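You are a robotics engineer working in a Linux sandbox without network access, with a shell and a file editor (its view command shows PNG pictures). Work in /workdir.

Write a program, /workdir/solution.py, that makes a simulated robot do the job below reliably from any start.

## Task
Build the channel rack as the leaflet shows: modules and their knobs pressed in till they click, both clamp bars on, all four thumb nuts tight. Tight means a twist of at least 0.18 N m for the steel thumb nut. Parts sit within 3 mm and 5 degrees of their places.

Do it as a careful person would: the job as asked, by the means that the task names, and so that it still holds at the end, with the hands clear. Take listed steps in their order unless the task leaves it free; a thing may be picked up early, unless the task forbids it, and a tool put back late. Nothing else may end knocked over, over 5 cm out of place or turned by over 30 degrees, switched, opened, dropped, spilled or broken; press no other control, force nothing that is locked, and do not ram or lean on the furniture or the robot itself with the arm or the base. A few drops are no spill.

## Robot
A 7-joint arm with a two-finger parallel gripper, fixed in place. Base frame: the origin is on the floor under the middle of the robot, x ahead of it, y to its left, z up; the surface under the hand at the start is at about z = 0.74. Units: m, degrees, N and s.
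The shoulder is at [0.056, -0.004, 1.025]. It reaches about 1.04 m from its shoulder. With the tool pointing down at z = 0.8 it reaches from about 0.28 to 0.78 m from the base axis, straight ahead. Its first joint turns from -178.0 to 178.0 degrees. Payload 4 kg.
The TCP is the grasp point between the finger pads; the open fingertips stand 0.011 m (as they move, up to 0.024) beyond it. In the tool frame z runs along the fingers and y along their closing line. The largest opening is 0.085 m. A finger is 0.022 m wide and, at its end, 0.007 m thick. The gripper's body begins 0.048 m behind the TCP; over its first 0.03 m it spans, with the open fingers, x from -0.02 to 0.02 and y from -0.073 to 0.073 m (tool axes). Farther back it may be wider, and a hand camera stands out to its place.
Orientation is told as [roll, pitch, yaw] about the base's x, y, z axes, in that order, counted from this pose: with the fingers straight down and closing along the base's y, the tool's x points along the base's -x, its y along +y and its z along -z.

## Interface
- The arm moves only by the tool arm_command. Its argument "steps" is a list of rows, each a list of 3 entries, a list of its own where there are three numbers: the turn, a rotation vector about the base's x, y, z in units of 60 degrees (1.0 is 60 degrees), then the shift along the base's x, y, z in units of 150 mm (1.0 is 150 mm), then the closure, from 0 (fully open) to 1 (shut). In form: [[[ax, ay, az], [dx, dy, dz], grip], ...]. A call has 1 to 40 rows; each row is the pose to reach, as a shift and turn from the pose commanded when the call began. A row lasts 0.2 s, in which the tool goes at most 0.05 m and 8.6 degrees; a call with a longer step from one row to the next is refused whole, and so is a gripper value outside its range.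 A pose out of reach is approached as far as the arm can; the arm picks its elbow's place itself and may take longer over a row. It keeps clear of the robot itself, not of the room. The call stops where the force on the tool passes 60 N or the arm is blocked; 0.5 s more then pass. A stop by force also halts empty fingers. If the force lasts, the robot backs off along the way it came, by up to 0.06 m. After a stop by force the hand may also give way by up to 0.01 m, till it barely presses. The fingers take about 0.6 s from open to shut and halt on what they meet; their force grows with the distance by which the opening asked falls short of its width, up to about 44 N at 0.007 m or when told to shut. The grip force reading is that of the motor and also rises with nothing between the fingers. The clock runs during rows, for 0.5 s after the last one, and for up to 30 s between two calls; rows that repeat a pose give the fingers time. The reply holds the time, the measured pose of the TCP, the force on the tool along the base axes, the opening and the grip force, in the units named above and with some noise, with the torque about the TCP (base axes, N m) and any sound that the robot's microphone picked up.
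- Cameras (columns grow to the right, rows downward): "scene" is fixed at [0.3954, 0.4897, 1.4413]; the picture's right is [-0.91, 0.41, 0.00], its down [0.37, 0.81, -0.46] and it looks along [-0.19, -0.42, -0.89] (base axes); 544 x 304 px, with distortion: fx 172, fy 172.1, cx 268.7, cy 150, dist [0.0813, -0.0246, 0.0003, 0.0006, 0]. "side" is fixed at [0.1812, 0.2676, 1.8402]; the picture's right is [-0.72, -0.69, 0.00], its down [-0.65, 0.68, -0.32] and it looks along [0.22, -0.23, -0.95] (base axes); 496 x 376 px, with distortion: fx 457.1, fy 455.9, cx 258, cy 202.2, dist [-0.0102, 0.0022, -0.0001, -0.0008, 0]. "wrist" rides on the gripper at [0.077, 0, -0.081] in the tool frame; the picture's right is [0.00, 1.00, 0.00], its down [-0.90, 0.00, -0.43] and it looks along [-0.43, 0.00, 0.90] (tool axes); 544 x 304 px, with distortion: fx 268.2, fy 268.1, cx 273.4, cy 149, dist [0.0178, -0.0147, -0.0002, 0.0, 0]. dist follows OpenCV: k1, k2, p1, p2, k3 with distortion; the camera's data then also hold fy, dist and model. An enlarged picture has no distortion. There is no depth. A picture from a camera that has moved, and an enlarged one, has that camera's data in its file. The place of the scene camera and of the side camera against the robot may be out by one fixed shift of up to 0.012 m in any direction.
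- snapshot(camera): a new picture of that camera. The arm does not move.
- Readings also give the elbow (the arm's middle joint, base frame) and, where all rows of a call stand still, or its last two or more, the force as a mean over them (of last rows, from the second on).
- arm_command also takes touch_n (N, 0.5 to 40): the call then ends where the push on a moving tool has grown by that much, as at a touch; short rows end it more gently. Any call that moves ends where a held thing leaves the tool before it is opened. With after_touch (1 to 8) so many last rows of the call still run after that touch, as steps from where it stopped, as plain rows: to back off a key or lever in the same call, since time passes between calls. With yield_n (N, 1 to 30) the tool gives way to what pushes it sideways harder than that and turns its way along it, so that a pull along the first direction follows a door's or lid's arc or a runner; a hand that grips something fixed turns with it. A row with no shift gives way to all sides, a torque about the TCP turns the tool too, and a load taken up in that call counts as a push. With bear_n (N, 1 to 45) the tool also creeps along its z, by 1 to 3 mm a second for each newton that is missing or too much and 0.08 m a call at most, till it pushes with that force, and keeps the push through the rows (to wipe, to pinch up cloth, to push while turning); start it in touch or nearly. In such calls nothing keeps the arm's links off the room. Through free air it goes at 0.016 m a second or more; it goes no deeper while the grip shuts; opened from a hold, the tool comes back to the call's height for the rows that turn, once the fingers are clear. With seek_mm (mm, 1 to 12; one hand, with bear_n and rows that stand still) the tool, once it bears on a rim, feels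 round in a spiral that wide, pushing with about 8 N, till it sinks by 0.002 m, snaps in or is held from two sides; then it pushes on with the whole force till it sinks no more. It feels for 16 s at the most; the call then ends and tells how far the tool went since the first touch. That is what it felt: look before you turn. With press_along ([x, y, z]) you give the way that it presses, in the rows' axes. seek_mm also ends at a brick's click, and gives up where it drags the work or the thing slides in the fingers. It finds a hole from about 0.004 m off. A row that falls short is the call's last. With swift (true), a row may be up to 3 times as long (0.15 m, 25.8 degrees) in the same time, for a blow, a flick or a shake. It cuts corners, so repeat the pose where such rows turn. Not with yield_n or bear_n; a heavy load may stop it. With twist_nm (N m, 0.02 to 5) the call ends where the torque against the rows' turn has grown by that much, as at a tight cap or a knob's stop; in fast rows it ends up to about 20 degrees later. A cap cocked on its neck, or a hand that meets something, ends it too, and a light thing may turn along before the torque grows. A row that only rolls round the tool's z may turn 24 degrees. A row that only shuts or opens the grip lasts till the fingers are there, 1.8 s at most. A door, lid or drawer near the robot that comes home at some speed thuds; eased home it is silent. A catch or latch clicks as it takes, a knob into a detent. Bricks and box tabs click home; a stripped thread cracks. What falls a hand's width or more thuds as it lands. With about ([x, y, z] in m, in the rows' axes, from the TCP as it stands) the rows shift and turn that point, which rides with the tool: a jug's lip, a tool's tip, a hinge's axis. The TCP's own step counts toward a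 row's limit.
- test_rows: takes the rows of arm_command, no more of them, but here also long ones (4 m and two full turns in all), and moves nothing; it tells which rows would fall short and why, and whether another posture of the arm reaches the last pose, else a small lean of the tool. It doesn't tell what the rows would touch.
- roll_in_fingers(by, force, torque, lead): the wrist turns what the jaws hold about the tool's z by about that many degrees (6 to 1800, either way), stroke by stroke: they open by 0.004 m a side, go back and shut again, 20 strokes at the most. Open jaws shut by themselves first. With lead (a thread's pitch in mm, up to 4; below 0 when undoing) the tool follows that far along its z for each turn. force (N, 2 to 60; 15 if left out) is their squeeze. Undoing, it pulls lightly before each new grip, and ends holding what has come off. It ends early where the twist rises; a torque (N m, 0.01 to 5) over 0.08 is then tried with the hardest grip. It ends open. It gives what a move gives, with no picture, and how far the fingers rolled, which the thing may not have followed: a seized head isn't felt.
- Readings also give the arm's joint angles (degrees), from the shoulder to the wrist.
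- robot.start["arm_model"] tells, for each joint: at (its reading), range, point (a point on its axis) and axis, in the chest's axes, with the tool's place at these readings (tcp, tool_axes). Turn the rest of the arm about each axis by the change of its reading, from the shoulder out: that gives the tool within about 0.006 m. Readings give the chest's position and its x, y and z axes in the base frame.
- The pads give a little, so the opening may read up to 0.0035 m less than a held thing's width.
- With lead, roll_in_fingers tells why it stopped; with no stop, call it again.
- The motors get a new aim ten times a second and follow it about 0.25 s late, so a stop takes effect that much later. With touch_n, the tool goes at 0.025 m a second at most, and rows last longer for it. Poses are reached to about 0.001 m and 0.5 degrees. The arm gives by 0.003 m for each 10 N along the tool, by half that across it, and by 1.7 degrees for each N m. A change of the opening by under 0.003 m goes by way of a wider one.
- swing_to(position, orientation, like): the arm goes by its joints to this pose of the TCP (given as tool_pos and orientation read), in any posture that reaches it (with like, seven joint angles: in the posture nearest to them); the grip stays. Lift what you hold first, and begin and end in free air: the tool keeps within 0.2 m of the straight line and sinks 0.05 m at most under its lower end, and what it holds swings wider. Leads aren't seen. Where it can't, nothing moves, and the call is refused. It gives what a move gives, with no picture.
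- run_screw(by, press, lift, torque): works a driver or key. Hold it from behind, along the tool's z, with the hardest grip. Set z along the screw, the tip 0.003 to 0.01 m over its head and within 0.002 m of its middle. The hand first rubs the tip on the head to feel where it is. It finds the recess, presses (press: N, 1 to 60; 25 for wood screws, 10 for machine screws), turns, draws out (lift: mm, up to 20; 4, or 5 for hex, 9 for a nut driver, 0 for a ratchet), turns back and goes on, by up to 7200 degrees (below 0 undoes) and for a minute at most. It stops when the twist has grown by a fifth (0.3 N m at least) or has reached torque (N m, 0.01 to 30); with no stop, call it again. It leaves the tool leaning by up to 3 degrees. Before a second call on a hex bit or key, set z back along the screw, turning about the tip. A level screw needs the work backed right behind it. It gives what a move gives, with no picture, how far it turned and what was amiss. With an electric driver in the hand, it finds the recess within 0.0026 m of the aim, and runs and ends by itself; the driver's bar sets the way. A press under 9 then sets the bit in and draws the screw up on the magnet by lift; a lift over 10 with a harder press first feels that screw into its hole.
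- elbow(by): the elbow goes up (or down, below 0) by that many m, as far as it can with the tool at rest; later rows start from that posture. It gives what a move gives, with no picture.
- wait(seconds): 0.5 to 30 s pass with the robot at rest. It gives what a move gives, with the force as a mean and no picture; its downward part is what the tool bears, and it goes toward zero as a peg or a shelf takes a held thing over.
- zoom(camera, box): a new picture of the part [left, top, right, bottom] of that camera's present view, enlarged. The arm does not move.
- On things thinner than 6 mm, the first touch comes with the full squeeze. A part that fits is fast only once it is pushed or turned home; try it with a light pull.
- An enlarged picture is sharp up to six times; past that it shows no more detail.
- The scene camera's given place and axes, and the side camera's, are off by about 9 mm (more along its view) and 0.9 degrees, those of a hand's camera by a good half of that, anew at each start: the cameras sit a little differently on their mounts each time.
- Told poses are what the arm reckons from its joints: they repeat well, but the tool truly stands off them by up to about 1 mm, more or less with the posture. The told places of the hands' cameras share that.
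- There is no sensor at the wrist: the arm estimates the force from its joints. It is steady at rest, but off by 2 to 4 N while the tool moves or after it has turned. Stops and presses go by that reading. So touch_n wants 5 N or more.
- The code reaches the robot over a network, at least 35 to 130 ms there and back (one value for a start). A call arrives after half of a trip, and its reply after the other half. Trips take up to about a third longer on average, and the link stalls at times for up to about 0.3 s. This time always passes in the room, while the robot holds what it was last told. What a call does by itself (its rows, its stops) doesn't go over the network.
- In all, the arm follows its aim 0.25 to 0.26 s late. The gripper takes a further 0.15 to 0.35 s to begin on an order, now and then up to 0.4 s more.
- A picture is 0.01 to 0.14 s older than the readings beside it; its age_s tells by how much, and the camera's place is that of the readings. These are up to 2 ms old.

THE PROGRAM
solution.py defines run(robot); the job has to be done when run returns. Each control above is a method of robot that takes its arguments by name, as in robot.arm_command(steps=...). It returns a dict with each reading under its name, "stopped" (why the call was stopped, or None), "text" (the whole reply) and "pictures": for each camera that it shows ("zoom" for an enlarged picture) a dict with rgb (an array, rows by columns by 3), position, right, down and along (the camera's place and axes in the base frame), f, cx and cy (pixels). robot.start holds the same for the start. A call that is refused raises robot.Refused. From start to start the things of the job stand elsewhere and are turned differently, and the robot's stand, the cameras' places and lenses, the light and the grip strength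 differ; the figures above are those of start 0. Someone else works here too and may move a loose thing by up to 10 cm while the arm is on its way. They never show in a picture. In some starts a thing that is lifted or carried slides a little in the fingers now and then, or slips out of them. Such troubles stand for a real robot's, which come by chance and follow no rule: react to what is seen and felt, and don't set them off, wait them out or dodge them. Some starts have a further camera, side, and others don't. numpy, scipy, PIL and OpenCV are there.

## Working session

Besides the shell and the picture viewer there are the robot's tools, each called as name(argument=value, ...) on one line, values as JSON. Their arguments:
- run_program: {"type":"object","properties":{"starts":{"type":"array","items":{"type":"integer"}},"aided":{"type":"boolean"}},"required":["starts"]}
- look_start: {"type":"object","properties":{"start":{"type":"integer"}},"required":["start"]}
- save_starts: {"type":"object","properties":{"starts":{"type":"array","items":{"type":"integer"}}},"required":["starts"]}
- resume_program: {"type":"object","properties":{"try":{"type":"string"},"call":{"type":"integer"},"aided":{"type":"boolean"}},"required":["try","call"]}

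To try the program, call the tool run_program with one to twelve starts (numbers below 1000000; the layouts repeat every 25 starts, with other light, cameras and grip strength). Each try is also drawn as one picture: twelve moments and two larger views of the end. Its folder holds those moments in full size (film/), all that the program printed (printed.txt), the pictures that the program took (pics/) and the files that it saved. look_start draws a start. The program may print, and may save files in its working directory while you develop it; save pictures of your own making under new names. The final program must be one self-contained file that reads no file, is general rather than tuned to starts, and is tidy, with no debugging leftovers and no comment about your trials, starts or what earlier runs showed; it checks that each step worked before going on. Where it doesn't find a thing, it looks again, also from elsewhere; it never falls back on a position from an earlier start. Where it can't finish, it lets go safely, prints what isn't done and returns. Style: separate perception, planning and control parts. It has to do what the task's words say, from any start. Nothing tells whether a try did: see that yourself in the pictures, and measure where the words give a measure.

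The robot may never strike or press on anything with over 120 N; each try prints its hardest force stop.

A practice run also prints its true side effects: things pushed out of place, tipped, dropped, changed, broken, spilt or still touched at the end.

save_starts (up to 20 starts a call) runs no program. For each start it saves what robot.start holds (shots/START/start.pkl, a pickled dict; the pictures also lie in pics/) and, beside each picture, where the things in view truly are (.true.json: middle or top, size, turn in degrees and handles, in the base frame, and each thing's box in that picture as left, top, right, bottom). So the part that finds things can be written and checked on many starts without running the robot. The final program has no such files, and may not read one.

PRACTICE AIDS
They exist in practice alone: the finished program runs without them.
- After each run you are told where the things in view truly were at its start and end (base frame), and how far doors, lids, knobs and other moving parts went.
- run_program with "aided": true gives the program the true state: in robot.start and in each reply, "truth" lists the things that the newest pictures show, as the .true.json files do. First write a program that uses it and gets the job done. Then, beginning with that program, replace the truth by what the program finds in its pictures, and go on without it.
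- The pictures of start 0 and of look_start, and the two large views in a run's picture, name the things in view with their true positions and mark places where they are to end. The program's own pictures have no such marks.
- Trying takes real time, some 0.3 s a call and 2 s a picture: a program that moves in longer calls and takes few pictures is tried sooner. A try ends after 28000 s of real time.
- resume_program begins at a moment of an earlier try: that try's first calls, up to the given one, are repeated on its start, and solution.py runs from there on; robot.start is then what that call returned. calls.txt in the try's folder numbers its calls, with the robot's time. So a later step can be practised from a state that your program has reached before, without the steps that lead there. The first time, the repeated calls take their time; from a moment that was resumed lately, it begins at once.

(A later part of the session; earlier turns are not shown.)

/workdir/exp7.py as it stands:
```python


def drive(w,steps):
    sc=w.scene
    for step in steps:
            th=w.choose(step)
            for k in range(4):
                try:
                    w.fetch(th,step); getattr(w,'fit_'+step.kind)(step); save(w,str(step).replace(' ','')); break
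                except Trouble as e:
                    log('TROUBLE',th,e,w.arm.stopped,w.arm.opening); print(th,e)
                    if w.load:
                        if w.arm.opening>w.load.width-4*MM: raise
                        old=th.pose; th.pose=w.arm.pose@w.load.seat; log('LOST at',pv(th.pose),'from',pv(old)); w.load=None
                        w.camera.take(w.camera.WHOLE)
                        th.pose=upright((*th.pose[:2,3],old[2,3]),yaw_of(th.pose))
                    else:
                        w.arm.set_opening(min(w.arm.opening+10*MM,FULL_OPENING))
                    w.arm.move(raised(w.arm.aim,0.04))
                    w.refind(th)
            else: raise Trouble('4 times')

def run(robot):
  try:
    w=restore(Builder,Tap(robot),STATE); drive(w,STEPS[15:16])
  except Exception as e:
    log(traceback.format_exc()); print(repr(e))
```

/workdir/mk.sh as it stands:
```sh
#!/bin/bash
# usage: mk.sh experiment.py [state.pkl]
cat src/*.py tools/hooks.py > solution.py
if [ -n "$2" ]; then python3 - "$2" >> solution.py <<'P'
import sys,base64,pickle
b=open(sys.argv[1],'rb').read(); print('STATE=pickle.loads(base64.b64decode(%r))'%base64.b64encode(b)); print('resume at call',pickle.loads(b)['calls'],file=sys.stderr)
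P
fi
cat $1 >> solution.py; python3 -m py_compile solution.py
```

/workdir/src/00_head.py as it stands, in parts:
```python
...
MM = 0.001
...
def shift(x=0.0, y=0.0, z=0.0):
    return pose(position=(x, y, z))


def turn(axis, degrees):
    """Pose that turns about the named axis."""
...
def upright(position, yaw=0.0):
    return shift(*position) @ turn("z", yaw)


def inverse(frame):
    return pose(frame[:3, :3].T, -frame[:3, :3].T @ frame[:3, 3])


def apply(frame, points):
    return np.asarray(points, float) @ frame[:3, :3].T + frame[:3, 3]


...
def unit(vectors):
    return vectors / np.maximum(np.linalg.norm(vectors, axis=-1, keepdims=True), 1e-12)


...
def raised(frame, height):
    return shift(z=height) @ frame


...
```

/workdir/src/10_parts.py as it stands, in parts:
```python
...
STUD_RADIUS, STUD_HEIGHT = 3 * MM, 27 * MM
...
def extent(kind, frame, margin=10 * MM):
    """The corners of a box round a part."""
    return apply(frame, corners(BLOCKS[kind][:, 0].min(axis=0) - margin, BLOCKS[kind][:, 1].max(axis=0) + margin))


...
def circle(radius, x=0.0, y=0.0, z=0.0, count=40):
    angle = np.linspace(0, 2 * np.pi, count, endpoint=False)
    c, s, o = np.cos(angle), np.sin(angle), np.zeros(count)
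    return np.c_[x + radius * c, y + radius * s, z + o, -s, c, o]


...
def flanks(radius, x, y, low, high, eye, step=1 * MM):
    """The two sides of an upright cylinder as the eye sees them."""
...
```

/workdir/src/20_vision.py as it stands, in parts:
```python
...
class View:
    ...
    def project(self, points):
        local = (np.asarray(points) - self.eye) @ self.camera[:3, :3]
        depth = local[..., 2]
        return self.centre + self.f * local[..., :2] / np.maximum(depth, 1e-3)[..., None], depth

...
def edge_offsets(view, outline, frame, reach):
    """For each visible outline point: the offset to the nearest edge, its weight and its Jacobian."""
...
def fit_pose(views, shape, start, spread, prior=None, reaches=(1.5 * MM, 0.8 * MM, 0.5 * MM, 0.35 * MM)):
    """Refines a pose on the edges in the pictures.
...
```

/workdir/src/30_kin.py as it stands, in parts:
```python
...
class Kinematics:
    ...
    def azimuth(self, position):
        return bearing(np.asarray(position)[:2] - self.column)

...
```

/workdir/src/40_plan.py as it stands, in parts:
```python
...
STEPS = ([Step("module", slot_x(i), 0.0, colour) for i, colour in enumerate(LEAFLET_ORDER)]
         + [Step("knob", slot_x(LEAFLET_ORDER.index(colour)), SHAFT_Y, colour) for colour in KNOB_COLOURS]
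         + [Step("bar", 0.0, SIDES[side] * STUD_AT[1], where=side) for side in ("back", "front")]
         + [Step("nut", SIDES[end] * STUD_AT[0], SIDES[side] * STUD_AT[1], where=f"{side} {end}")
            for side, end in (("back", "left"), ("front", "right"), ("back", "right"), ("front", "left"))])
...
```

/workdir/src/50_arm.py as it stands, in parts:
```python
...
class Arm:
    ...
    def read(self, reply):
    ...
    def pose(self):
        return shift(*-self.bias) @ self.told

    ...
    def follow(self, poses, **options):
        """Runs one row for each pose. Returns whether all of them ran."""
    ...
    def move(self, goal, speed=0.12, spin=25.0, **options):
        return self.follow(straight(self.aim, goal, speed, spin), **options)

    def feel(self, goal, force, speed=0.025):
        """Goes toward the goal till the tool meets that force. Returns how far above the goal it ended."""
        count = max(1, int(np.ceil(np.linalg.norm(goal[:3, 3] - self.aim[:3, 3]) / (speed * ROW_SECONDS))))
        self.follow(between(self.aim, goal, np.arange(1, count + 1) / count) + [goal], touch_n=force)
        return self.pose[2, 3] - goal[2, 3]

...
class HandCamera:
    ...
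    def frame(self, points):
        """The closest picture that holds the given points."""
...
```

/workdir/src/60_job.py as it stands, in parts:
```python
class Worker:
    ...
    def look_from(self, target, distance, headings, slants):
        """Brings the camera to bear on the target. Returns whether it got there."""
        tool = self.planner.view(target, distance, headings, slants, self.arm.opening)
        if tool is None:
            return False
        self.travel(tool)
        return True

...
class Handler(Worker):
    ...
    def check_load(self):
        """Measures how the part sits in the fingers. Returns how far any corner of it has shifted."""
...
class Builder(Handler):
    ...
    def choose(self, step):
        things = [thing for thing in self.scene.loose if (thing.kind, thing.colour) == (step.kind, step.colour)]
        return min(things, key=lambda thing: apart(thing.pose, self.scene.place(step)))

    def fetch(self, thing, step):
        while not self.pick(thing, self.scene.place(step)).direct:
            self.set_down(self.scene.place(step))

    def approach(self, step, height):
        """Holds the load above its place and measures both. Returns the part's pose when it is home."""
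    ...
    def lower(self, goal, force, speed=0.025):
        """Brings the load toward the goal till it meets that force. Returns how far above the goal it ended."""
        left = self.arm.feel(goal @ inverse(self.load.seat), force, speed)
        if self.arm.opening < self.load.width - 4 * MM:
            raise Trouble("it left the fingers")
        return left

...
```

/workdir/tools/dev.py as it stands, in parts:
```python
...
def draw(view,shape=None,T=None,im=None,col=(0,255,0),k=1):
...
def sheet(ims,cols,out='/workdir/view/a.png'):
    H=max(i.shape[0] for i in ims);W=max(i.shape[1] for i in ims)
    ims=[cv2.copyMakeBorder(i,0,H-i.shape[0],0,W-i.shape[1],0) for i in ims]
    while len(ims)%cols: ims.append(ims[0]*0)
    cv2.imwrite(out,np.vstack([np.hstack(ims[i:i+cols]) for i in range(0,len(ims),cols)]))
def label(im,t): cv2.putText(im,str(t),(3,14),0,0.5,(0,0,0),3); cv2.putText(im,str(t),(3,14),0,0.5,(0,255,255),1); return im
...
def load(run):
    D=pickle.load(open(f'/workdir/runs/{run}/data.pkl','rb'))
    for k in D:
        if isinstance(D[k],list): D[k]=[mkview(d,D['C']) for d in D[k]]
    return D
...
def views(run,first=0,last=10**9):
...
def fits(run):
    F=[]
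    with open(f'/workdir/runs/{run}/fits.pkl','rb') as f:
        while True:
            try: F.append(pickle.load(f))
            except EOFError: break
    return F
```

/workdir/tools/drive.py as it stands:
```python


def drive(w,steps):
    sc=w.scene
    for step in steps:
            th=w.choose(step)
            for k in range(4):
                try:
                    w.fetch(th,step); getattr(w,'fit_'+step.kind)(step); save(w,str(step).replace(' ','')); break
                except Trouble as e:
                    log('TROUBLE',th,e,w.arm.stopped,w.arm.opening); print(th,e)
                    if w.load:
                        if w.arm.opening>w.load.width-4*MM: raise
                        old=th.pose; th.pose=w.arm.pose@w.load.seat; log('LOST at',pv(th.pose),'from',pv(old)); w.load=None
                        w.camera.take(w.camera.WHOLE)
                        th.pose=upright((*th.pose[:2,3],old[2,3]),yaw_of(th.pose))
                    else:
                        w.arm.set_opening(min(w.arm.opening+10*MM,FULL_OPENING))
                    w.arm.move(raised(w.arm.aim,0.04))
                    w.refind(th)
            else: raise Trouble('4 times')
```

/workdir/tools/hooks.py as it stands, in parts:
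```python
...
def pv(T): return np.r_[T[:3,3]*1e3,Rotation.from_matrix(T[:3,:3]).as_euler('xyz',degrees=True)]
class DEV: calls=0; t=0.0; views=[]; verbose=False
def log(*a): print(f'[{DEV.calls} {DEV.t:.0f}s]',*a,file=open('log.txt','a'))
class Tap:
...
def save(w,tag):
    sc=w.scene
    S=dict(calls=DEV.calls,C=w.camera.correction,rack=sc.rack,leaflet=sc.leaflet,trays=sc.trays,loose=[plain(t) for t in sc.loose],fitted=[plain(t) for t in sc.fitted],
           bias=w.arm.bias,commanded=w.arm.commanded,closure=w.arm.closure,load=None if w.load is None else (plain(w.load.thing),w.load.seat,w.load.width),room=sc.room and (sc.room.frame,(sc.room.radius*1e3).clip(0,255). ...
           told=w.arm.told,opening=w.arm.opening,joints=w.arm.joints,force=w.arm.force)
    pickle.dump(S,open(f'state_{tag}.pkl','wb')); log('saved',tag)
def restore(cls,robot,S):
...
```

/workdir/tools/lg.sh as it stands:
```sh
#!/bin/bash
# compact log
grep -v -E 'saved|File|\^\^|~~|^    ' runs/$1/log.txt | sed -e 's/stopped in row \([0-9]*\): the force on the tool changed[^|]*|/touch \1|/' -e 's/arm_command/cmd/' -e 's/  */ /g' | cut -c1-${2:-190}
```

```bash
cd /workdir; sed -i 's/grep -v -E .saved|/grep -v -E '"'"'^(tool_pos|orientation|wrist_force|moment|gripper_width|grasp_force|joint|elbow|chest|mean)|saved|/' tools/lg.sh; tools/lg.sh 021_start6 420; cat > /tmp/a.py <<'E'
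exec(open('/workdir/tools/dev.py').read())
V=views('021_start6')
sheet([label(draw(v),v.call) for v in V[-9:]],3)
E
python3 /tmp/a.py
```

```text
[311 594s] close look nut d [-0.34 -0.66 0.03 0. -0. -0. ] sup 1.00 seen 1.00
[314 598s] gripped nut [ -0.32 -0.4 14.54 -179.97 0.1 14.91] 25.7 0.0
[317 607s] in hand nut d [-1.99 -0.71 0.12 -0.02 0.15 -0. ] sup 0.83 seen 0.65
[318 607s] rack None d [ 0.25 -0.42 0.51 -0. -0.03 -0.15] sup 0.87 seen 0.28
[321 611s] cmd 9 {'touch_n': 6.0} pos [494.1 270.1 854. ] F [-0.1, 0.7, 0.3] M [-0.07, -0.06, 0.26] w 0.0257 | touch 6| 
[321 611s] lowered 10.9 [-0.1 0.7 0.3]
[323 633s] roll_in_fingers 0 {'by': 1800.0, 'lead': 1.0, 'torque': 0.3} pos [492.4 269.9 854.1] F [0.82, -0.31, 3.21] M [0.12, -0.07, -0.02] w 0.0 | the grip shut on nothing | fingers rolled: 170.0 strokes: 2 stopped: the grip shut on nothing
[323 633s] rolled 11.1 t: 632.6
fingers rolled: 170.0
strokes: 2
stopped: the grip shut on nothing
[325 635s] roll_in_fingers 0 {'by': 1800.0, 'lead': 1.0, 'torque': 0.3} pos [492.7 270. 854.1] F [0.41, -0.08, -0.05] M [0.19, -0.02, 0.11] w 0.0 | the jaws are shut, and hold nothing | fingers rolled: 0.0 strokes: 0 stopped: the jaws are shut, and hold nothing
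[325 635s] rolled 11.0 t: 634.9
fingers rolled: 0.0
strokes: 0
stopped: the jaws are shut, and hold nothing
[327 637s] roll_in_fingers 0 {'by': 1800.0, 'lead': 1.0, 'torque': 0.3} pos [492.7 270. 854.1] F [0.63, -0.07, -0.17] M [0.15, -0.01, 0.14] w 0.0 | the jaws are shut, and hold nothing | fingers rolled: 0.0 strokes: 0 stopped: the jaws are shut, and hold nothing
[327 637s] rolled 11.0 t: 637.2
fingers rolled: 0.0
strokes: 0
stopped: the jaws are shut, and hold nothing
[329 639s] roll_in_fingers 0 {'by': 1800.0, 'lead': 1.0, 'torque': 0.3} pos [492.7 270. 854.1] F [0.69, -0.13, -0.25] M [0.14, -0.06, 0.11] w 0.0 | the jaws are shut, and hold nothing | fingers rolled: 0.0 strokes: 0 stopped: the jaws are shut, and hold nothing
[329 639s] rolled 11.0 t: 639.4
fingers rolled: 0.0
strokes: 0
stopped: the jaws are shut, and hold nothing
[331 642s] roll_in_fingers 0 {'by': 1800.0, 'lead': 1.0, 'torque': 0.3} pos [492.7 270. 854.1] F [0.6, -0.08, -0.29] M [0.14, 0.04, 0.18] w 0.0 | the jaws are shut, and hold nothing | fingers rolled: 0.0 strokes: 0 stopped: the jaws are shut, and hold nothing
[331 642s] rolled 11.0 t: 641.7
fingers rolled: 0.0
strokes: 0
stopped: the jaws are shut, and hold nothing
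```

View /workdir/view/a.png

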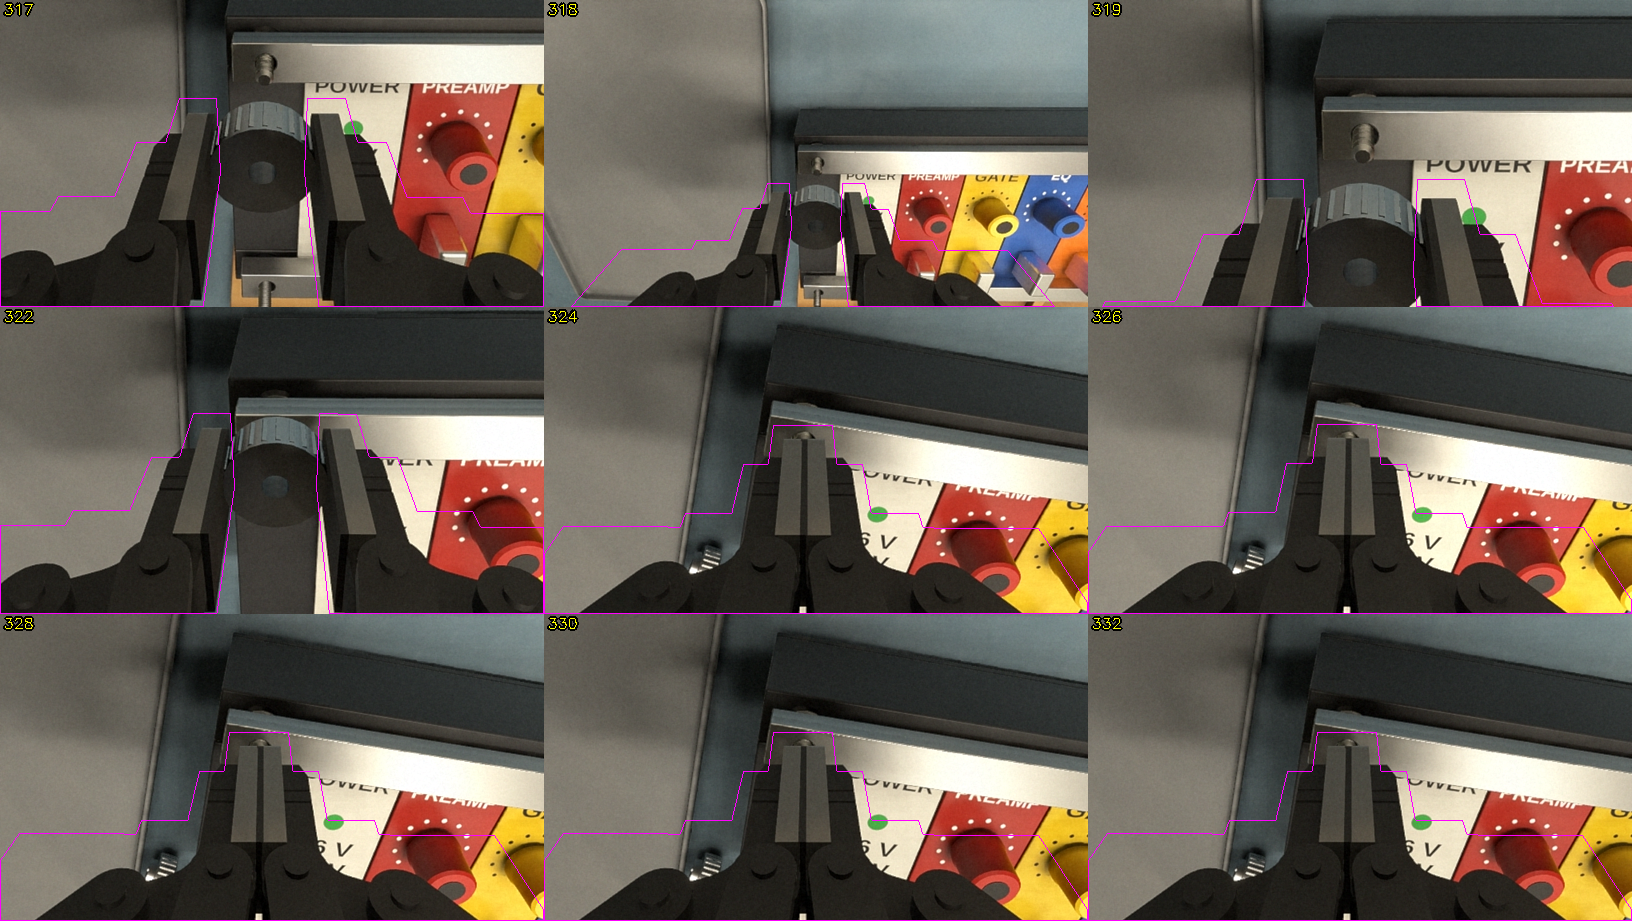

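```bash
cd /workdir; cat tools/drive.py > exp7.py; cat >> exp7.py <<'E'
def run(robot):
  try:
    w=restore(Builder,Tap(robot),STATE); step=STEPS[15]; th=w.choose(step); arm=w.arm
    w.fetch(th,step); w.check_load()
    home=w.approach(step,45*MM); seat=w.load.seat; log('seat',pv(seat))
    stud = w.scene.rack @ shift(step.x, step.y, STUD_HEIGHT)
    R=w.scene.rack[:3,:3]
    def at(): return (arm.pose@seat)[:3,3]*1e3@R-home[:3,3]*1e3@R
    arm.move(raised(home, 18 * MM) @ inverse(seat), speed=0.04); log('above',at())
    left = w.lower(home, 6.0, speed=0.012); log('low',at())
    DEV.verbose=True
    for k in range(3):
        h=(arm.pose@seat)[2,3]-home[2,3]
        rows=[raised(home,h)@turn('z',-50*k-a)@inverse(seat) for a in np.linspace(0,50,11)]
        arm.follow(rows,bear_n=5.0); log('turned',at(),arm.sounds)
        arm.move(arm.pose)
        arm.feel(raised(arm.aim,3*MM),5.,speed=.005); log('pull',at())
        w.camera.frame(extent("nut", stud, 20 * MM))
        arm.feel(raised(arm.aim,-6*MM),5.,speed=.008); log('down',at())
    save(w,'started')
  except Exception as e:
    log(traceback.format_exc()); print(repr(e))
E
./mk.sh exp7.py runs/020_start6/state_frontbar.pkl
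```

```text
resume at call 309
```

resume_program(try="020_start6", call=309)

```text
start 6: the program ran to its end; ended at 632 s after 27 calls; force stops 0; side effects: mr nut1 is still touched; picture: runs/022_start6/film.png
truly, at the start (base frame, m): rack case middle [0.443, 0.105, 0.785], turned -86.0 degrees; clamp bar middle [0.269, 0.1, 0.761], turned -90.0 degrees; clamp bar middle [0.319, 0.1, 0.761], turned -90.0 degrees; white power module middle [0.322, -0.411, 0.777], turned -111.0 degrees; red preamp module middle [0.314, 0.369, 0.781], turned 49.0 degrees; yellow gate module middle [0.508, 0.441, 0.781], turned -68.0 degrees; blue equaliser module middle [0.342, 0.479, 0.781], turned 84.0 degrees; orange compressor module middle [0.5, 0.356, 0.781], turned -89.0 degrees; purple delay module middle [0.494, 0.523, 0.781], turned -90.0 degrees; green output module middle [0.34, 0.618, 0.777], turned -61.0 degrees; red knob middle [0.257, -0.188, 0.753], turned -169.0 degrees; yellow knob middle [0.297, -0.223, 0.753], turned 139.0 degrees; blue knob middle [0.575, -0.377, 0.749], turned -102.0 degrees; orange knob middle [0.387, -0.178, 0.753], turned 72.0 degrees; purple knob middle [0.394, -0.304, 0.753], turned 88.0 degrees; green knob middle [0.332, -0.316, 0.753], turned 162.0 degrees
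truly, at the end (base frame, m): rack case middle [0.443, 0.105, 0.785], turned -86.0 degrees; clamp bar middle [0.384, 0.1, 0.812], turned -86.0 degrees; clamp bar middle [0.502, 0.108, 0.812], turned -86.0 degrees; white power module middle [0.435, 0.231, 0.792], turned -86.0 degrees; red preamp module middle [0.437, 0.189, 0.792], turned -86.0 degrees; yellow gate module middle [0.44, 0.147, 0.792], turned -86.0 degrees; blue equaliser module middle [0.443, 0.105, 0.792], turned -86.0 degrees; orange compressor module middle [0.446, 0.063, 0.792], turned -86.0 degrees; purple delay module middle [0.449, 0.021, 0.792], turned -86.0 degrees; green output module middle [0.452, -0.021, 0.792], turned -86.0 degrees; red knob middle [0.455, 0.19, 0.818], turned -161.0 degrees; yellow knob middle [0.458, 0.148, 0.818], turned -174.0 degrees; blue knob middle [0.461, 0.106, 0.818], turned -63.0 degrees; orange knob middle [0.464, 0.064, 0.818], turned 106.0 degrees; purple knob middle [0.467, 0.022, 0.818], turned 133.0 degrees; green knob middle [0.47, -0.02, 0.818], turned -145.0 degrees
```

```bash
cd /workdir; tools/lg.sh 022_start6 230
```

```text
[311 594s] close look nut d [-0.32 -0.64 0.06 0. 0. -0. ] sup 0.99 seen 1.00
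[314 598s] gripped nut [ -0.53 -0.38 14.41 -179.97 0.1 14.91] 25.7 0.0
[316 600s] in hand nut d [-2.18 -0.91 0.22 -0.05 0.18 0. ] sup 0.95 seen 0.65
[318 607s] in hand nut d [ 0.25 0.15 0.14 -0.04 0.18 -0. ] sup 0.85 seen 0.65
[319 607s] rack None d [ 0.48 -0.35 0.54 0. -0.06 -0.16] sup 0.86 seen 0.28
[319 607s] seat [ -2.59 -0.15 14.05 179.94 -0.27 14.91]
[320 609s] above [ 0.62 0.34 17.66]
[321 611s] cmd 9 {'touch_n': 6.0} pos [494. 270. 853.7] F [-0.3, 0.2, 0.0] M [-0.03, -0.1, 0.15] w 0.0257 | touch 6| 
[321 611s] low [ 0.39 -0.15 11.06]
[322 614s] cmd 11 {'bear_n': 5.0} pos [494.2 268.5 853.8] F [1.6, 0.3, 2.4] M [-0.13, 0.15, -0.13] w 0.0257 | None | 
[322 614s] turned [-0.04 1.11 11.15] 
[323 615s] cmd 1 {} pos [493.4 268.6 853.7] F [1.5, 0.4, 1.8] M [0.23, -0.07, -0.23] w 0.0257 | None | 
[324 616s] cmd 5 {'touch_n': 5.0} pos [493.5 268.5 856. ] F [-0.4, 0.3, -0.7] M [-0.17, 0.04, -0.01] w 0.0257 | None | 
[324 616s] pull [-0.02 0.34 13.35]
[326 618s] cmd 5 {'touch_n': 5.0} pos [493.1 268.5 853.7] F [-0.2, -1.0, 2.4] M [-0.09, -0.01, 0.11] w 0.0257 | touch 4| 
[326 618s] down [-0.54 -0.38 10.78]
[327 621s] cmd 11 {'bear_n': 5.0} pos [491.3 267.7 853.9] F [-0.7, 0.9, 5.4] M [-0.2, 0.0, 0.05] w 0.0257 | None | 
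[327 621s] turned [-0.26 -0.15 10.97] 
[328 622s] cmd 1 {} pos [490.6 267.3 853.9] F [0.7, 1.0, 2.1] M [-0.26, -0.06, 0.07] w 0.0257 | None | 
[329 623s] cmd 5 {'touch_n': 5.0} pos [490.6 266.6 856. ] F [0.3, 0.7, -0.7] M [-0.09, 0.09, -0.08] w 0.0257 | None | 
[329 623s] pull [ 0.83 -0.98 13.06]
[331 625s] cmd 5 {'touch_n': 5.0} pos [490.5 267.6 853.9] F [0.6, -1.2, 1.4] M [0.17, 0.18, 0.06] w 0.0257 | touch 4| 
[331 625s] down [-0.17 -0.97 11.16]
[332 628s] cmd 11 {'bear_n': 5.0} pos [489.7 268. 853.8] F [-0.2, -0.6, 5.9] M [-0.09, -0.1, 0.0] w 0.0257 | None | 
[332 628s] turned [ 0.61 0.02 11.07] 
[333 628s] cmd 1 {} pos [489.4 268.1 853.8] F [1.1, -1.2, 3.3] M [0.01, -0.23, -0.01] w 0.0257 | None | 
[334 630s] cmd 5 {'touch_n': 5.0} pos [488.9 267.7 856.5] F [-0.3, -0.4, -1.3] M [-0.17, 0.05, -0.04] w 0.0257 | None | 
[334 630s] pull [ 0.86 -0.85 13.77]
[336 632s] cmd 5 {'touch_n': 5.0} pos [489. 268.1 853.9] F [-0.3, 0.0, 0.9] M [0.0, -0.02, 0.0] w 0.0257 | touch 4| 
[336 632s] down [ 0.03 -0.48 10.85]
```

```bash
cd /workdir; cat tools/drive.py > exp7.py; cat >> exp7.py <<'E'
def run(robot):
  try:
    w=restore(Builder,Tap(robot),STATE); step=STEPS[15]; th=w.choose(step); arm=w.arm
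    w.fetch(th,step)
    home=w.approach(step,45*MM); seat=w.load.seat; log('seat',pv(seat),'z',pv(home),pv(w.scene.rack))
    stud = w.scene.rack @ shift(step.x, step.y, STUD_HEIGHT)
    R=w.scene.rack[:3,:3]
    def at(): return (arm.pose@seat)[:3,3]*1e3@R-home[:3,3]*1e3@R
    for x,y in ((0,0),(2,0),(4,0),(-2,0),(-4,0),(0,2),(0,4),(0,-2),(0,-4),(0,6),(0,-6)):
        g=shift(*R@(x,y,0)*MM)@home
        arm.move(raised(g, 18 * MM) @ inverse(seat), speed=0.04)
        left = w.lower(g, 5.0, speed=0.008); log('low',x,y,at())
        arm.move(raised(g, 18 * MM) @ inverse(seat), speed=0.04)
    w.check_load()
  except Exception as e:
    log(traceback.format_exc()); print(repr(e))
E
./mk.sh exp7.py runs/020_start6/state_frontbar.pkl
```

```text
resume at call 309
```

resume_program(try="020_start6", call=309)

```text
start 6: the program ran to its end; ended at 655 s after 43 calls; force stops 0; side effects: mr nut1 is still touched; picture: runs/023_start6/film.png
truly, at the start (base frame, m): rack case middle [0.443, 0.105, 0.785], turned -86.0 degrees; clamp bar middle [0.269, 0.1, 0.761], turned -90.0 degrees; clamp bar middle [0.319, 0.1, 0.761], turned -90.0 degrees; white power module middle [0.322, -0.411, 0.777], turned -111.0 degrees; red preamp module middle [0.314, 0.369, 0.781], turned 49.0 degrees; yellow gate module middle [0.508, 0.441, 0.781], turned -68.0 degrees; blue equaliser module middle [0.342, 0.479, 0.781], turned 84.0 degrees; orange compressor module middle [0.5, 0.356, 0.781], turned -89.0 degrees; purple delay module middle [0.494, 0.523, 0.781], turned -90.0 degrees; green output module middle [0.34, 0.618, 0.777], turned -61.0 degrees; red knob middle [0.257, -0.188, 0.753], turned -169.0 degrees; yellow knob middle [0.297, -0.223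, 0.753], turned 139.0 degrees; blue knob middle [0.575, -0.377, 0.749], turned -102.0 degrees; orange knob middle [0.387, -0.178, 0.753], turned 72.0 degrees; purple knob middle [0.394, -0.304, 0.753], turned 88.0 degrees; green knob middle [0.332, -0.316, 0.753], turned 162.0 degrees
truly, at the end (base frame, m): rack case middle [0.443, 0.105, 0.785], turned -86.0 degrees; clamp bar middle [0.384, 0.1, 0.812], turned -86.0 degrees; clamp bar middle [0.502, 0.108, 0.812], turned -86.0 degrees; white power module middle [0.434, 0.231, 0.792], turned -86.0 degrees; red preamp module middle [0.437, 0.189, 0.792], turned -86.0 degrees; yellow gate module middle [0.44, 0.147, 0.792], turned -86.0 degrees; blue equaliser module middle [0.443, 0.105, 0.792], turned -86.0 degrees; orange compressor module middle [0.446, 0.063, 0.792], turned -86.0 degrees; purple delay module middle [0.449, 0.021, 0.792], turned -86.0 degrees; green output module middle [0.452, -0.021, 0.792], turned -86.0 degrees; red knob middle [0.455, 0.19, 0.818], turned -161.0 degrees; yellow knob middle [0.458, 0.148, 0.818], turned -174.0 degrees; blue knob middle [0.461, 0.106, 0.818], turned -63.0 degrees; orange knob middle [0.464, 0.064, 0.818], turned 106.0 degrees; purple knob middle [0.467, 0.022, 0.818], turned 133.0 degrees; green knob middle [0.47, -0.02, 0.818], turned -145.0 degrees
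```

```bash
cd /workdir; tools/lg.sh 023_start6 230 | grep -v cmd; cat > /tmp/a.py <<'E'
exec(open('/workdir/tools/dev.py').read())
run='023_start6'; V={v.call:v for v in views(run)}; F=fits(run); ims=[]
S=pickle.load(open('runs/020_start6/state_frontbar.pkl','rb'))
def crop(im,v,p,k,h=60): 
    u=((v.project(p)[0]+.5)*k).astype(int); im=cv2.copyMakeBorder(im,400,400,400,400,0); return im[u[1]+400-h*k:u[1]+400+h*k,u[0]+400-h*k:u[0]+400+h*k].copy()
for c,tag,kind,T,P in F:
    v=V[c]
    if kind=='nut' and len(ims)<2: ims.append(label(crop(draw(v,nut_outline,T,k=3),v,T[:3,3],3,75),c))
c=[f for f in F if f[1]=='in hand'][0][0]; v=V[c]; T=S['rack']@shift(-.162,.06,0)
sh=lambda eye: np.vstack([circle(.003,z=.027),circle(.0042,z=.013),flanks(.003,0,0,.013,.027,eye)])
ims.append(crop(draw(v,sh,T,k=6),v,apply(T,(0,0,.02)),6,37))
sheet(ims,3)
E
python3 /tmp/a.py
```

```text
[311 594s] close look nut d [-0.32 -0.64 0.06 0. 0. -0. ] sup 0.99 seen 1.00
[314 598s] gripped nut [ -0.53 -0.38 14.41 -179.97 0.1 14.91] 25.7 0.0
[317 607s] in hand nut d [-2.09 -0.68 0.14 -0.03 0.15 -0. ] sup 0.82 seen 0.65
[318 607s] rack None d [ 0.35 -0.25 0.55 -0. -0.02 -0.2 ] sup 0.92 seen 0.28
[318 607s] seat [ -2.72 -0.27 14.27 180. -0.05 14.91] z [491.48 269.18 828.91 0. 0. -11.14] [442.47 103.94 803.42 0. 0. -86.04]
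[320 611s] low 0 0 [ 0.18 -0.13 11.23]
[323 615s] low 2 0 [ 2.3 0.12 11.13]
[326 619s] low 4 0 [ 4.49 -0.03 11.23]
[329 623s] low -2 0 [-2.1 0.32 11.13]
[332 627s] low -4 0 [-4.03 -0.04 10.93]
[335 631s] low 0 2 [ 0.16 2.47 11.03]
[338 634s] low 0 4 [ 0.35 3.76 10.83]
[341 638s] low 0 -2 [ 0.16 -1.84 10.93]
[344 643s] low 0 -4 [-0.66 -5.01 4.33]
[347 648s] low 0 6 [0.01 6.19 7.13]
[350 653s] low 0 -6 [-0.49 -5.08 4.42]
[352 654s] in hand nut d [ 0.21 -0.09 0.07 -0.01 0.11 0. ] sup 0.78 seen 0.65
```

View /workdir/view/a.png

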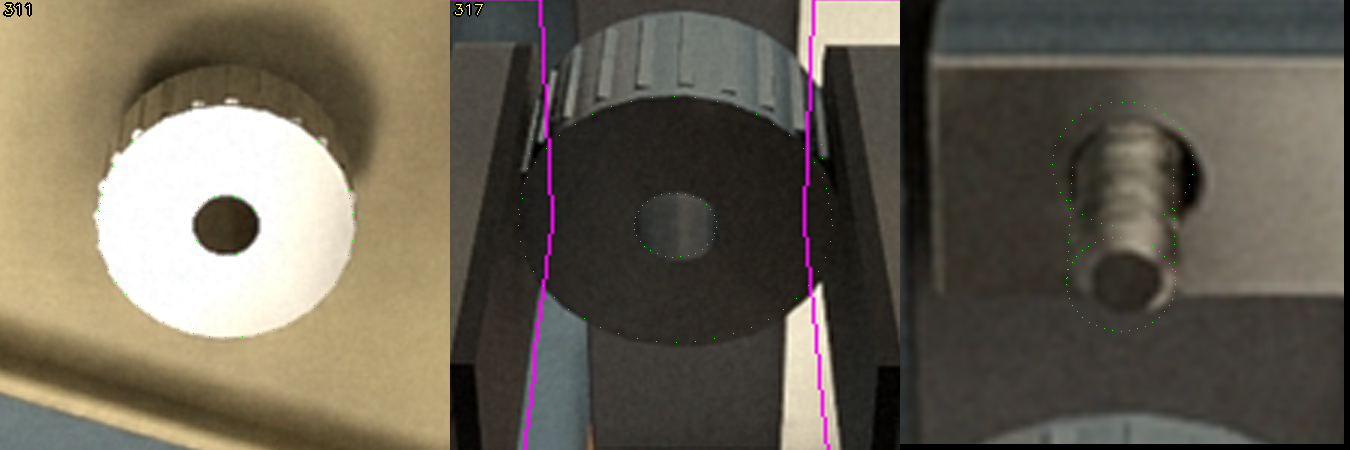

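```bash
cd /workdir; cat > exp7.py <<'E'
def run(robot):
  try:
    w=restore(Builder,Tap(robot),STATE); sc=w.scene; arm=w.arm
    nuts=sorted([t for t in sc.loose if t.kind=='nut'],key=lambda t:-np.linalg.norm(t.pose[:2,3]))
    for t in nuts: log(pv(t.pose),apply(inverse(sc.rack),t.pose[:3,3]))
    for th in (nuts[0],w.choose(STEPS[15])):
        az=w.kinematics.azimuth(th.pose[:3,3])
        for hs,ss in (((0,),(0,10,20)),((0,20,-20),(50,45,40)),((0,30,-30,60,-60),(-60,-55,-50,-45))):
            if w.look_from(th.pose[:3,3],0.24,az+np.array(hs),ss): w.camera.frame(extent('nut',th.pose,12*MM))
    p=sc.rack@shift(.162,-.06,.02)
    for hs,ss in (((0,),(0,10,20)),((0,30,-30,60,-60),(-65,-60,-55,-50,-45))):
        if w.look_from(p[:3,3],0.24,sc.back+np.array(hs),ss): w.camera.frame(extent('nut',p,12*MM))
  except Exception as e:
    log(traceback.format_exc()); print(repr(e))
E
./mk.sh exp7.py runs/020_start6/state_frontbar.pkl
```

```text
resume at call 309
```

resume_program(try="020_start6", call=309)

```text
start 6: the program ran to its end; ended at 617 s after 12 calls; force stops 0; side effects: none; picture: runs/024_start6/film.png
truly, at the start (base frame, m): rack case middle [0.443, 0.105, 0.785], turned -86.0 degrees; clamp bar middle [0.269, 0.1, 0.761], turned -90.0 degrees; clamp bar middle [0.319, 0.1, 0.761], turned -90.0 degrees; white power module middle [0.322, -0.411, 0.777], turned -111.0 degrees; red preamp module middle [0.314, 0.369, 0.781], turned 49.0 degrees; yellow gate module middle [0.508, 0.441, 0.781], turned -68.0 degrees; blue equaliser module middle [0.342, 0.479, 0.781], turned 84.0 degrees; orange compressor module middle [0.5, 0.356, 0.781], turned -89.0 degrees; purple delay module middle [0.494, 0.523, 0.781], turned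 -90.0 degrees; green output module middle [0.34, 0.618, 0.777], turned -61.0 degrees; red knob middle [0.257, -0.188, 0.753], turned -169.0 degrees; yellow knob middle [0.297, -0.223, 0.753], turned 139.0 degrees; blue knob middle [0.575, -0.377, 0.749], turned -102.0 degrees; orange knob middle [0.387, -0.178, 0.753], turned 72.0 degrees; purple knob middle [0.394, -0.304, 0.753], turned 88.0 degrees; green knob middle [0.332, -0.316, 0.753], turned 162.0 degrees
truly, at the end (base frame, m): rack case middle [0.443, 0.105, 0.785], turned -86.0 degrees; clamp bar middle [0.384, 0.1, 0.812], turned -86.0 degrees; clamp bar middle [0.502, 0.108, 0.812], turned -86.0 degrees; white power module middle [0.435, 0.231, 0.792], turned -86.0 degrees; red preamp module middle [0.437, 0.189, 0.792], turned -86.0 degrees; yellow gate module middle [0.44, 0.147, 0.792], turned -86.0 degrees; blue equaliser module middle [0.443, 0.105, 0.792], turned -86.0 degrees; orange compressor module middle [0.446, 0.063, 0.792], turned -86.0 degrees; purple delay module middle [0.449, 0.021, 0.792], turned -86.0 degrees; green output module middle [0.452, -0.021, 0.792], turned -86.0 degrees; red knob middle [0.455, 0.19, 0.818], turned -161.0 degrees; yellow knob middle [0.458, 0.148, 0.818], turned -174.0 degrees; blue knob middle [0.461, 0.106, 0.818], turned -63.0 degrees; orange knob middle [0.464, 0.064, 0.818], turned 106.0 degrees; purple knob middle [0.467, 0.022, 0.818], turned 133.0 degrees; green knob middle [0.47, -0.02, 0.818], turned -145.0 degrees
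```

```bash
cd /workdir; tools/lg.sh 024_start6 230 | grep -v cmd; cat > /tmp/a.py <<'E'
exec(open('/workdir/tools/dev.py').read())
V=views('024_start6')
sheet([label(draw(v)[:,100:-100].copy(),v.call) for v in V],4)
E
python3 /tmp/a.py
```

```text
[309 0s] [ 682.75 -345.54 753.99 -0. 0. -85.89] [ 0.46 0.21 -0.05]
[309 0s] [ 517.38 -262.56 757.59 0. -0. -85.89] [ 0.37 0.05 -0.05]
[309 0s] [ 412.9 -224.81 753.76 0. -0. -85.9 ] [ 0.33 -0.05 -0.05]
[309 0s] [ 428.73 -141.65 753.53 0. -0. -85.91] [ 0.24 -0.03 -0.05]
```

View /workdir/view/a.png

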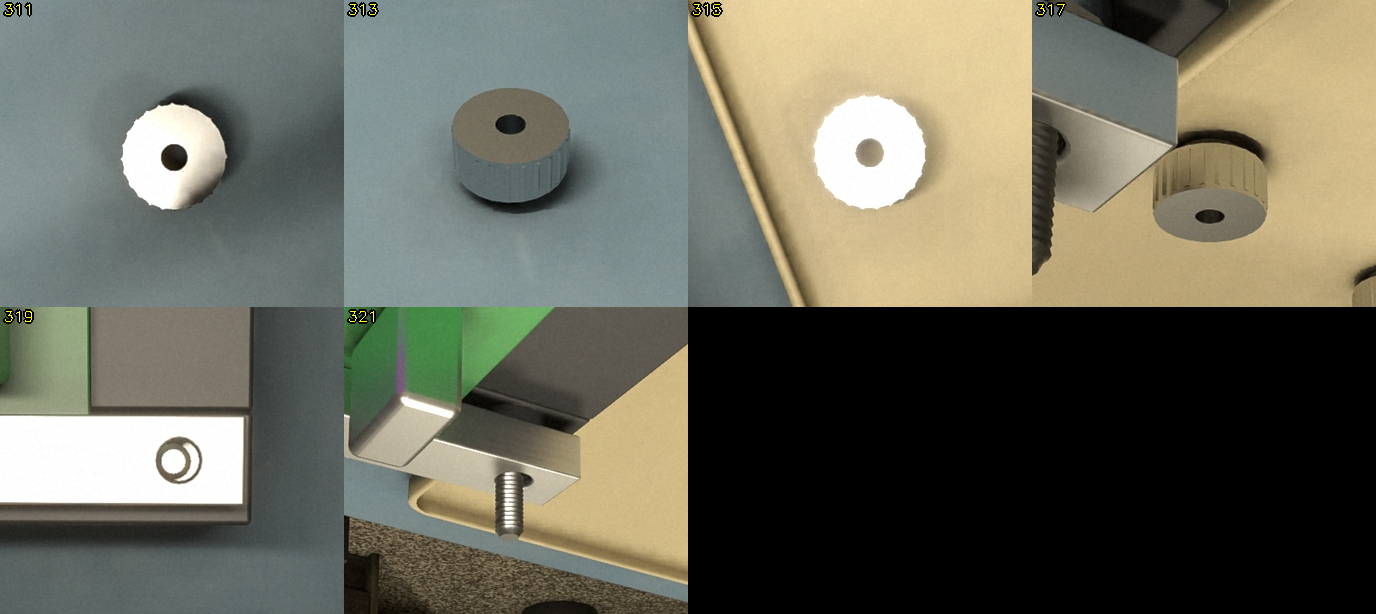

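```bash
cd /workdir; cat > /tmp/a.py <<'E'
exec(open('/workdir/tools/dev.py').read())
V=views('024_start6'); S=pickle.load(open('runs/020_start6/state_frontbar.pkl','rb')); R=S['rack']; print('table',R[2,3]-.063)
def tri(vs,px):
    A=np.zeros((3,3));b=np.zeros(3)
    for v,p in zip(vs,px):
        d=unit(v.camera[:3,:3]@np.r_[(np.array(p)-v.centre)/v.f,1]); M=np.eye(3)-np.outer(d,d); A+=M;b+=M@v.eye
    return np.linalg.solve(A,b)
ims=[]
for vs,px in ((V[0:2],((274,157),(266,124))),(V[2:4],((281,152),(277,216)))):
    p=tri(vs,px); T=upright(p); print(p*1e3)
    for r in (12,12.2,12.4,12.6,13):
        f=fit_pose(vs,lambda e:circle(r*MM,count=80),T,(5,5,.01,.01,.01,.01),reaches=(.5*MM,.3*MM,.15*MM,.1*MM)); print(r,f.support)
    for r in (2.9,3.0,3.1,3.2,3.4):
        f=fit_pose(vs,lambda e:circle(r*MM,count=80),T,(5,5,5,.01,.01,.01),reaches=(.5*MM,.3*MM,.15*MM,.1*MM)); 
        o=[edge_offsets(v,circle(r*MM,count=80),f.pose,.4*MM) for v in vs]; print(r,f.support,pv(f.pose)[:3],[np.mean(np.abs(a[0]*a[3]))*1e3 for a in o])
    sh=lambda e: np.vstack([circle(12.4*MM,count=100),circle(12.4*MM,z=-.012,count=100),circle(.003)])
    ims.append(draw(vs[1],sh,T,k=3)[150:800,450:1150])
p=tri(V[4:6],((274,154),(266,229))); print('stud tip',apply(inverse(R),p)*1e3)
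sheet(ims,2)
E
python3 /tmp/a.py
```

```text
table 0.740419602681037
[ 682.25 -345.34  754.61]
12 0.5375
12.2 0.7875
12.4 0.7875
12.6 0.83125
13 0.59375
2.9 0.68125 [ 682.22 -345.32  754.66] [np.float64(0.3135219239710681), np.float64(0.22192391644430295)]
3.0 0.76875 [ 682.25 -345.4   754.6 ] [np.float64(0.2233493076316011), np.float64(0.22905169249043233)]
3.1 0.8375 [ 682.22 -345.56  754.64] [np.float64(0.11173576197507454), np.float64(0.27774448193327184)]
3.2 0.79375 [ 682.21 -345.65  754.67] [np.float64(0.015117914777656694), np.float64(0.332433042006926)]
3.4 0.76875 [ 682.24 -345.44  754.62] [np.float64(0.21066103761411914), np.float64(0.27322752731121785)]
[ 429.6  -144.14  759.25]
12 0.425
12.2 0.6375
12.4 0.8
12.6 0.81875
13 0.65
2.9 0.75 [ 429.58 -144.13  759.28] [np.float64(0.2883494861026704), np.float64(0.2204961451676423)]
3.0 0.9625 [ 429.44 -144.04  759.27] [np.float64(0.17448699575736556), np.float64(0.2506693792335856)]
3.1 0.8625 [ 429.3  -143.93  759.26] [np.float64(0.0691932263011952), np.float64(0.3075910182067842)]
3.2 0.84375 [ 429.29 -143.93  759.24] [np.float64(0.026842244328068064), np.float64(0.346430922627627)]
3.4 0.71875 [ 429.51 -144.25  759.21] [np.float64(0.31569963768229387), np.float64(0.20062431274216744)]
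stud tip [162.4  -60.46  26.76]
```

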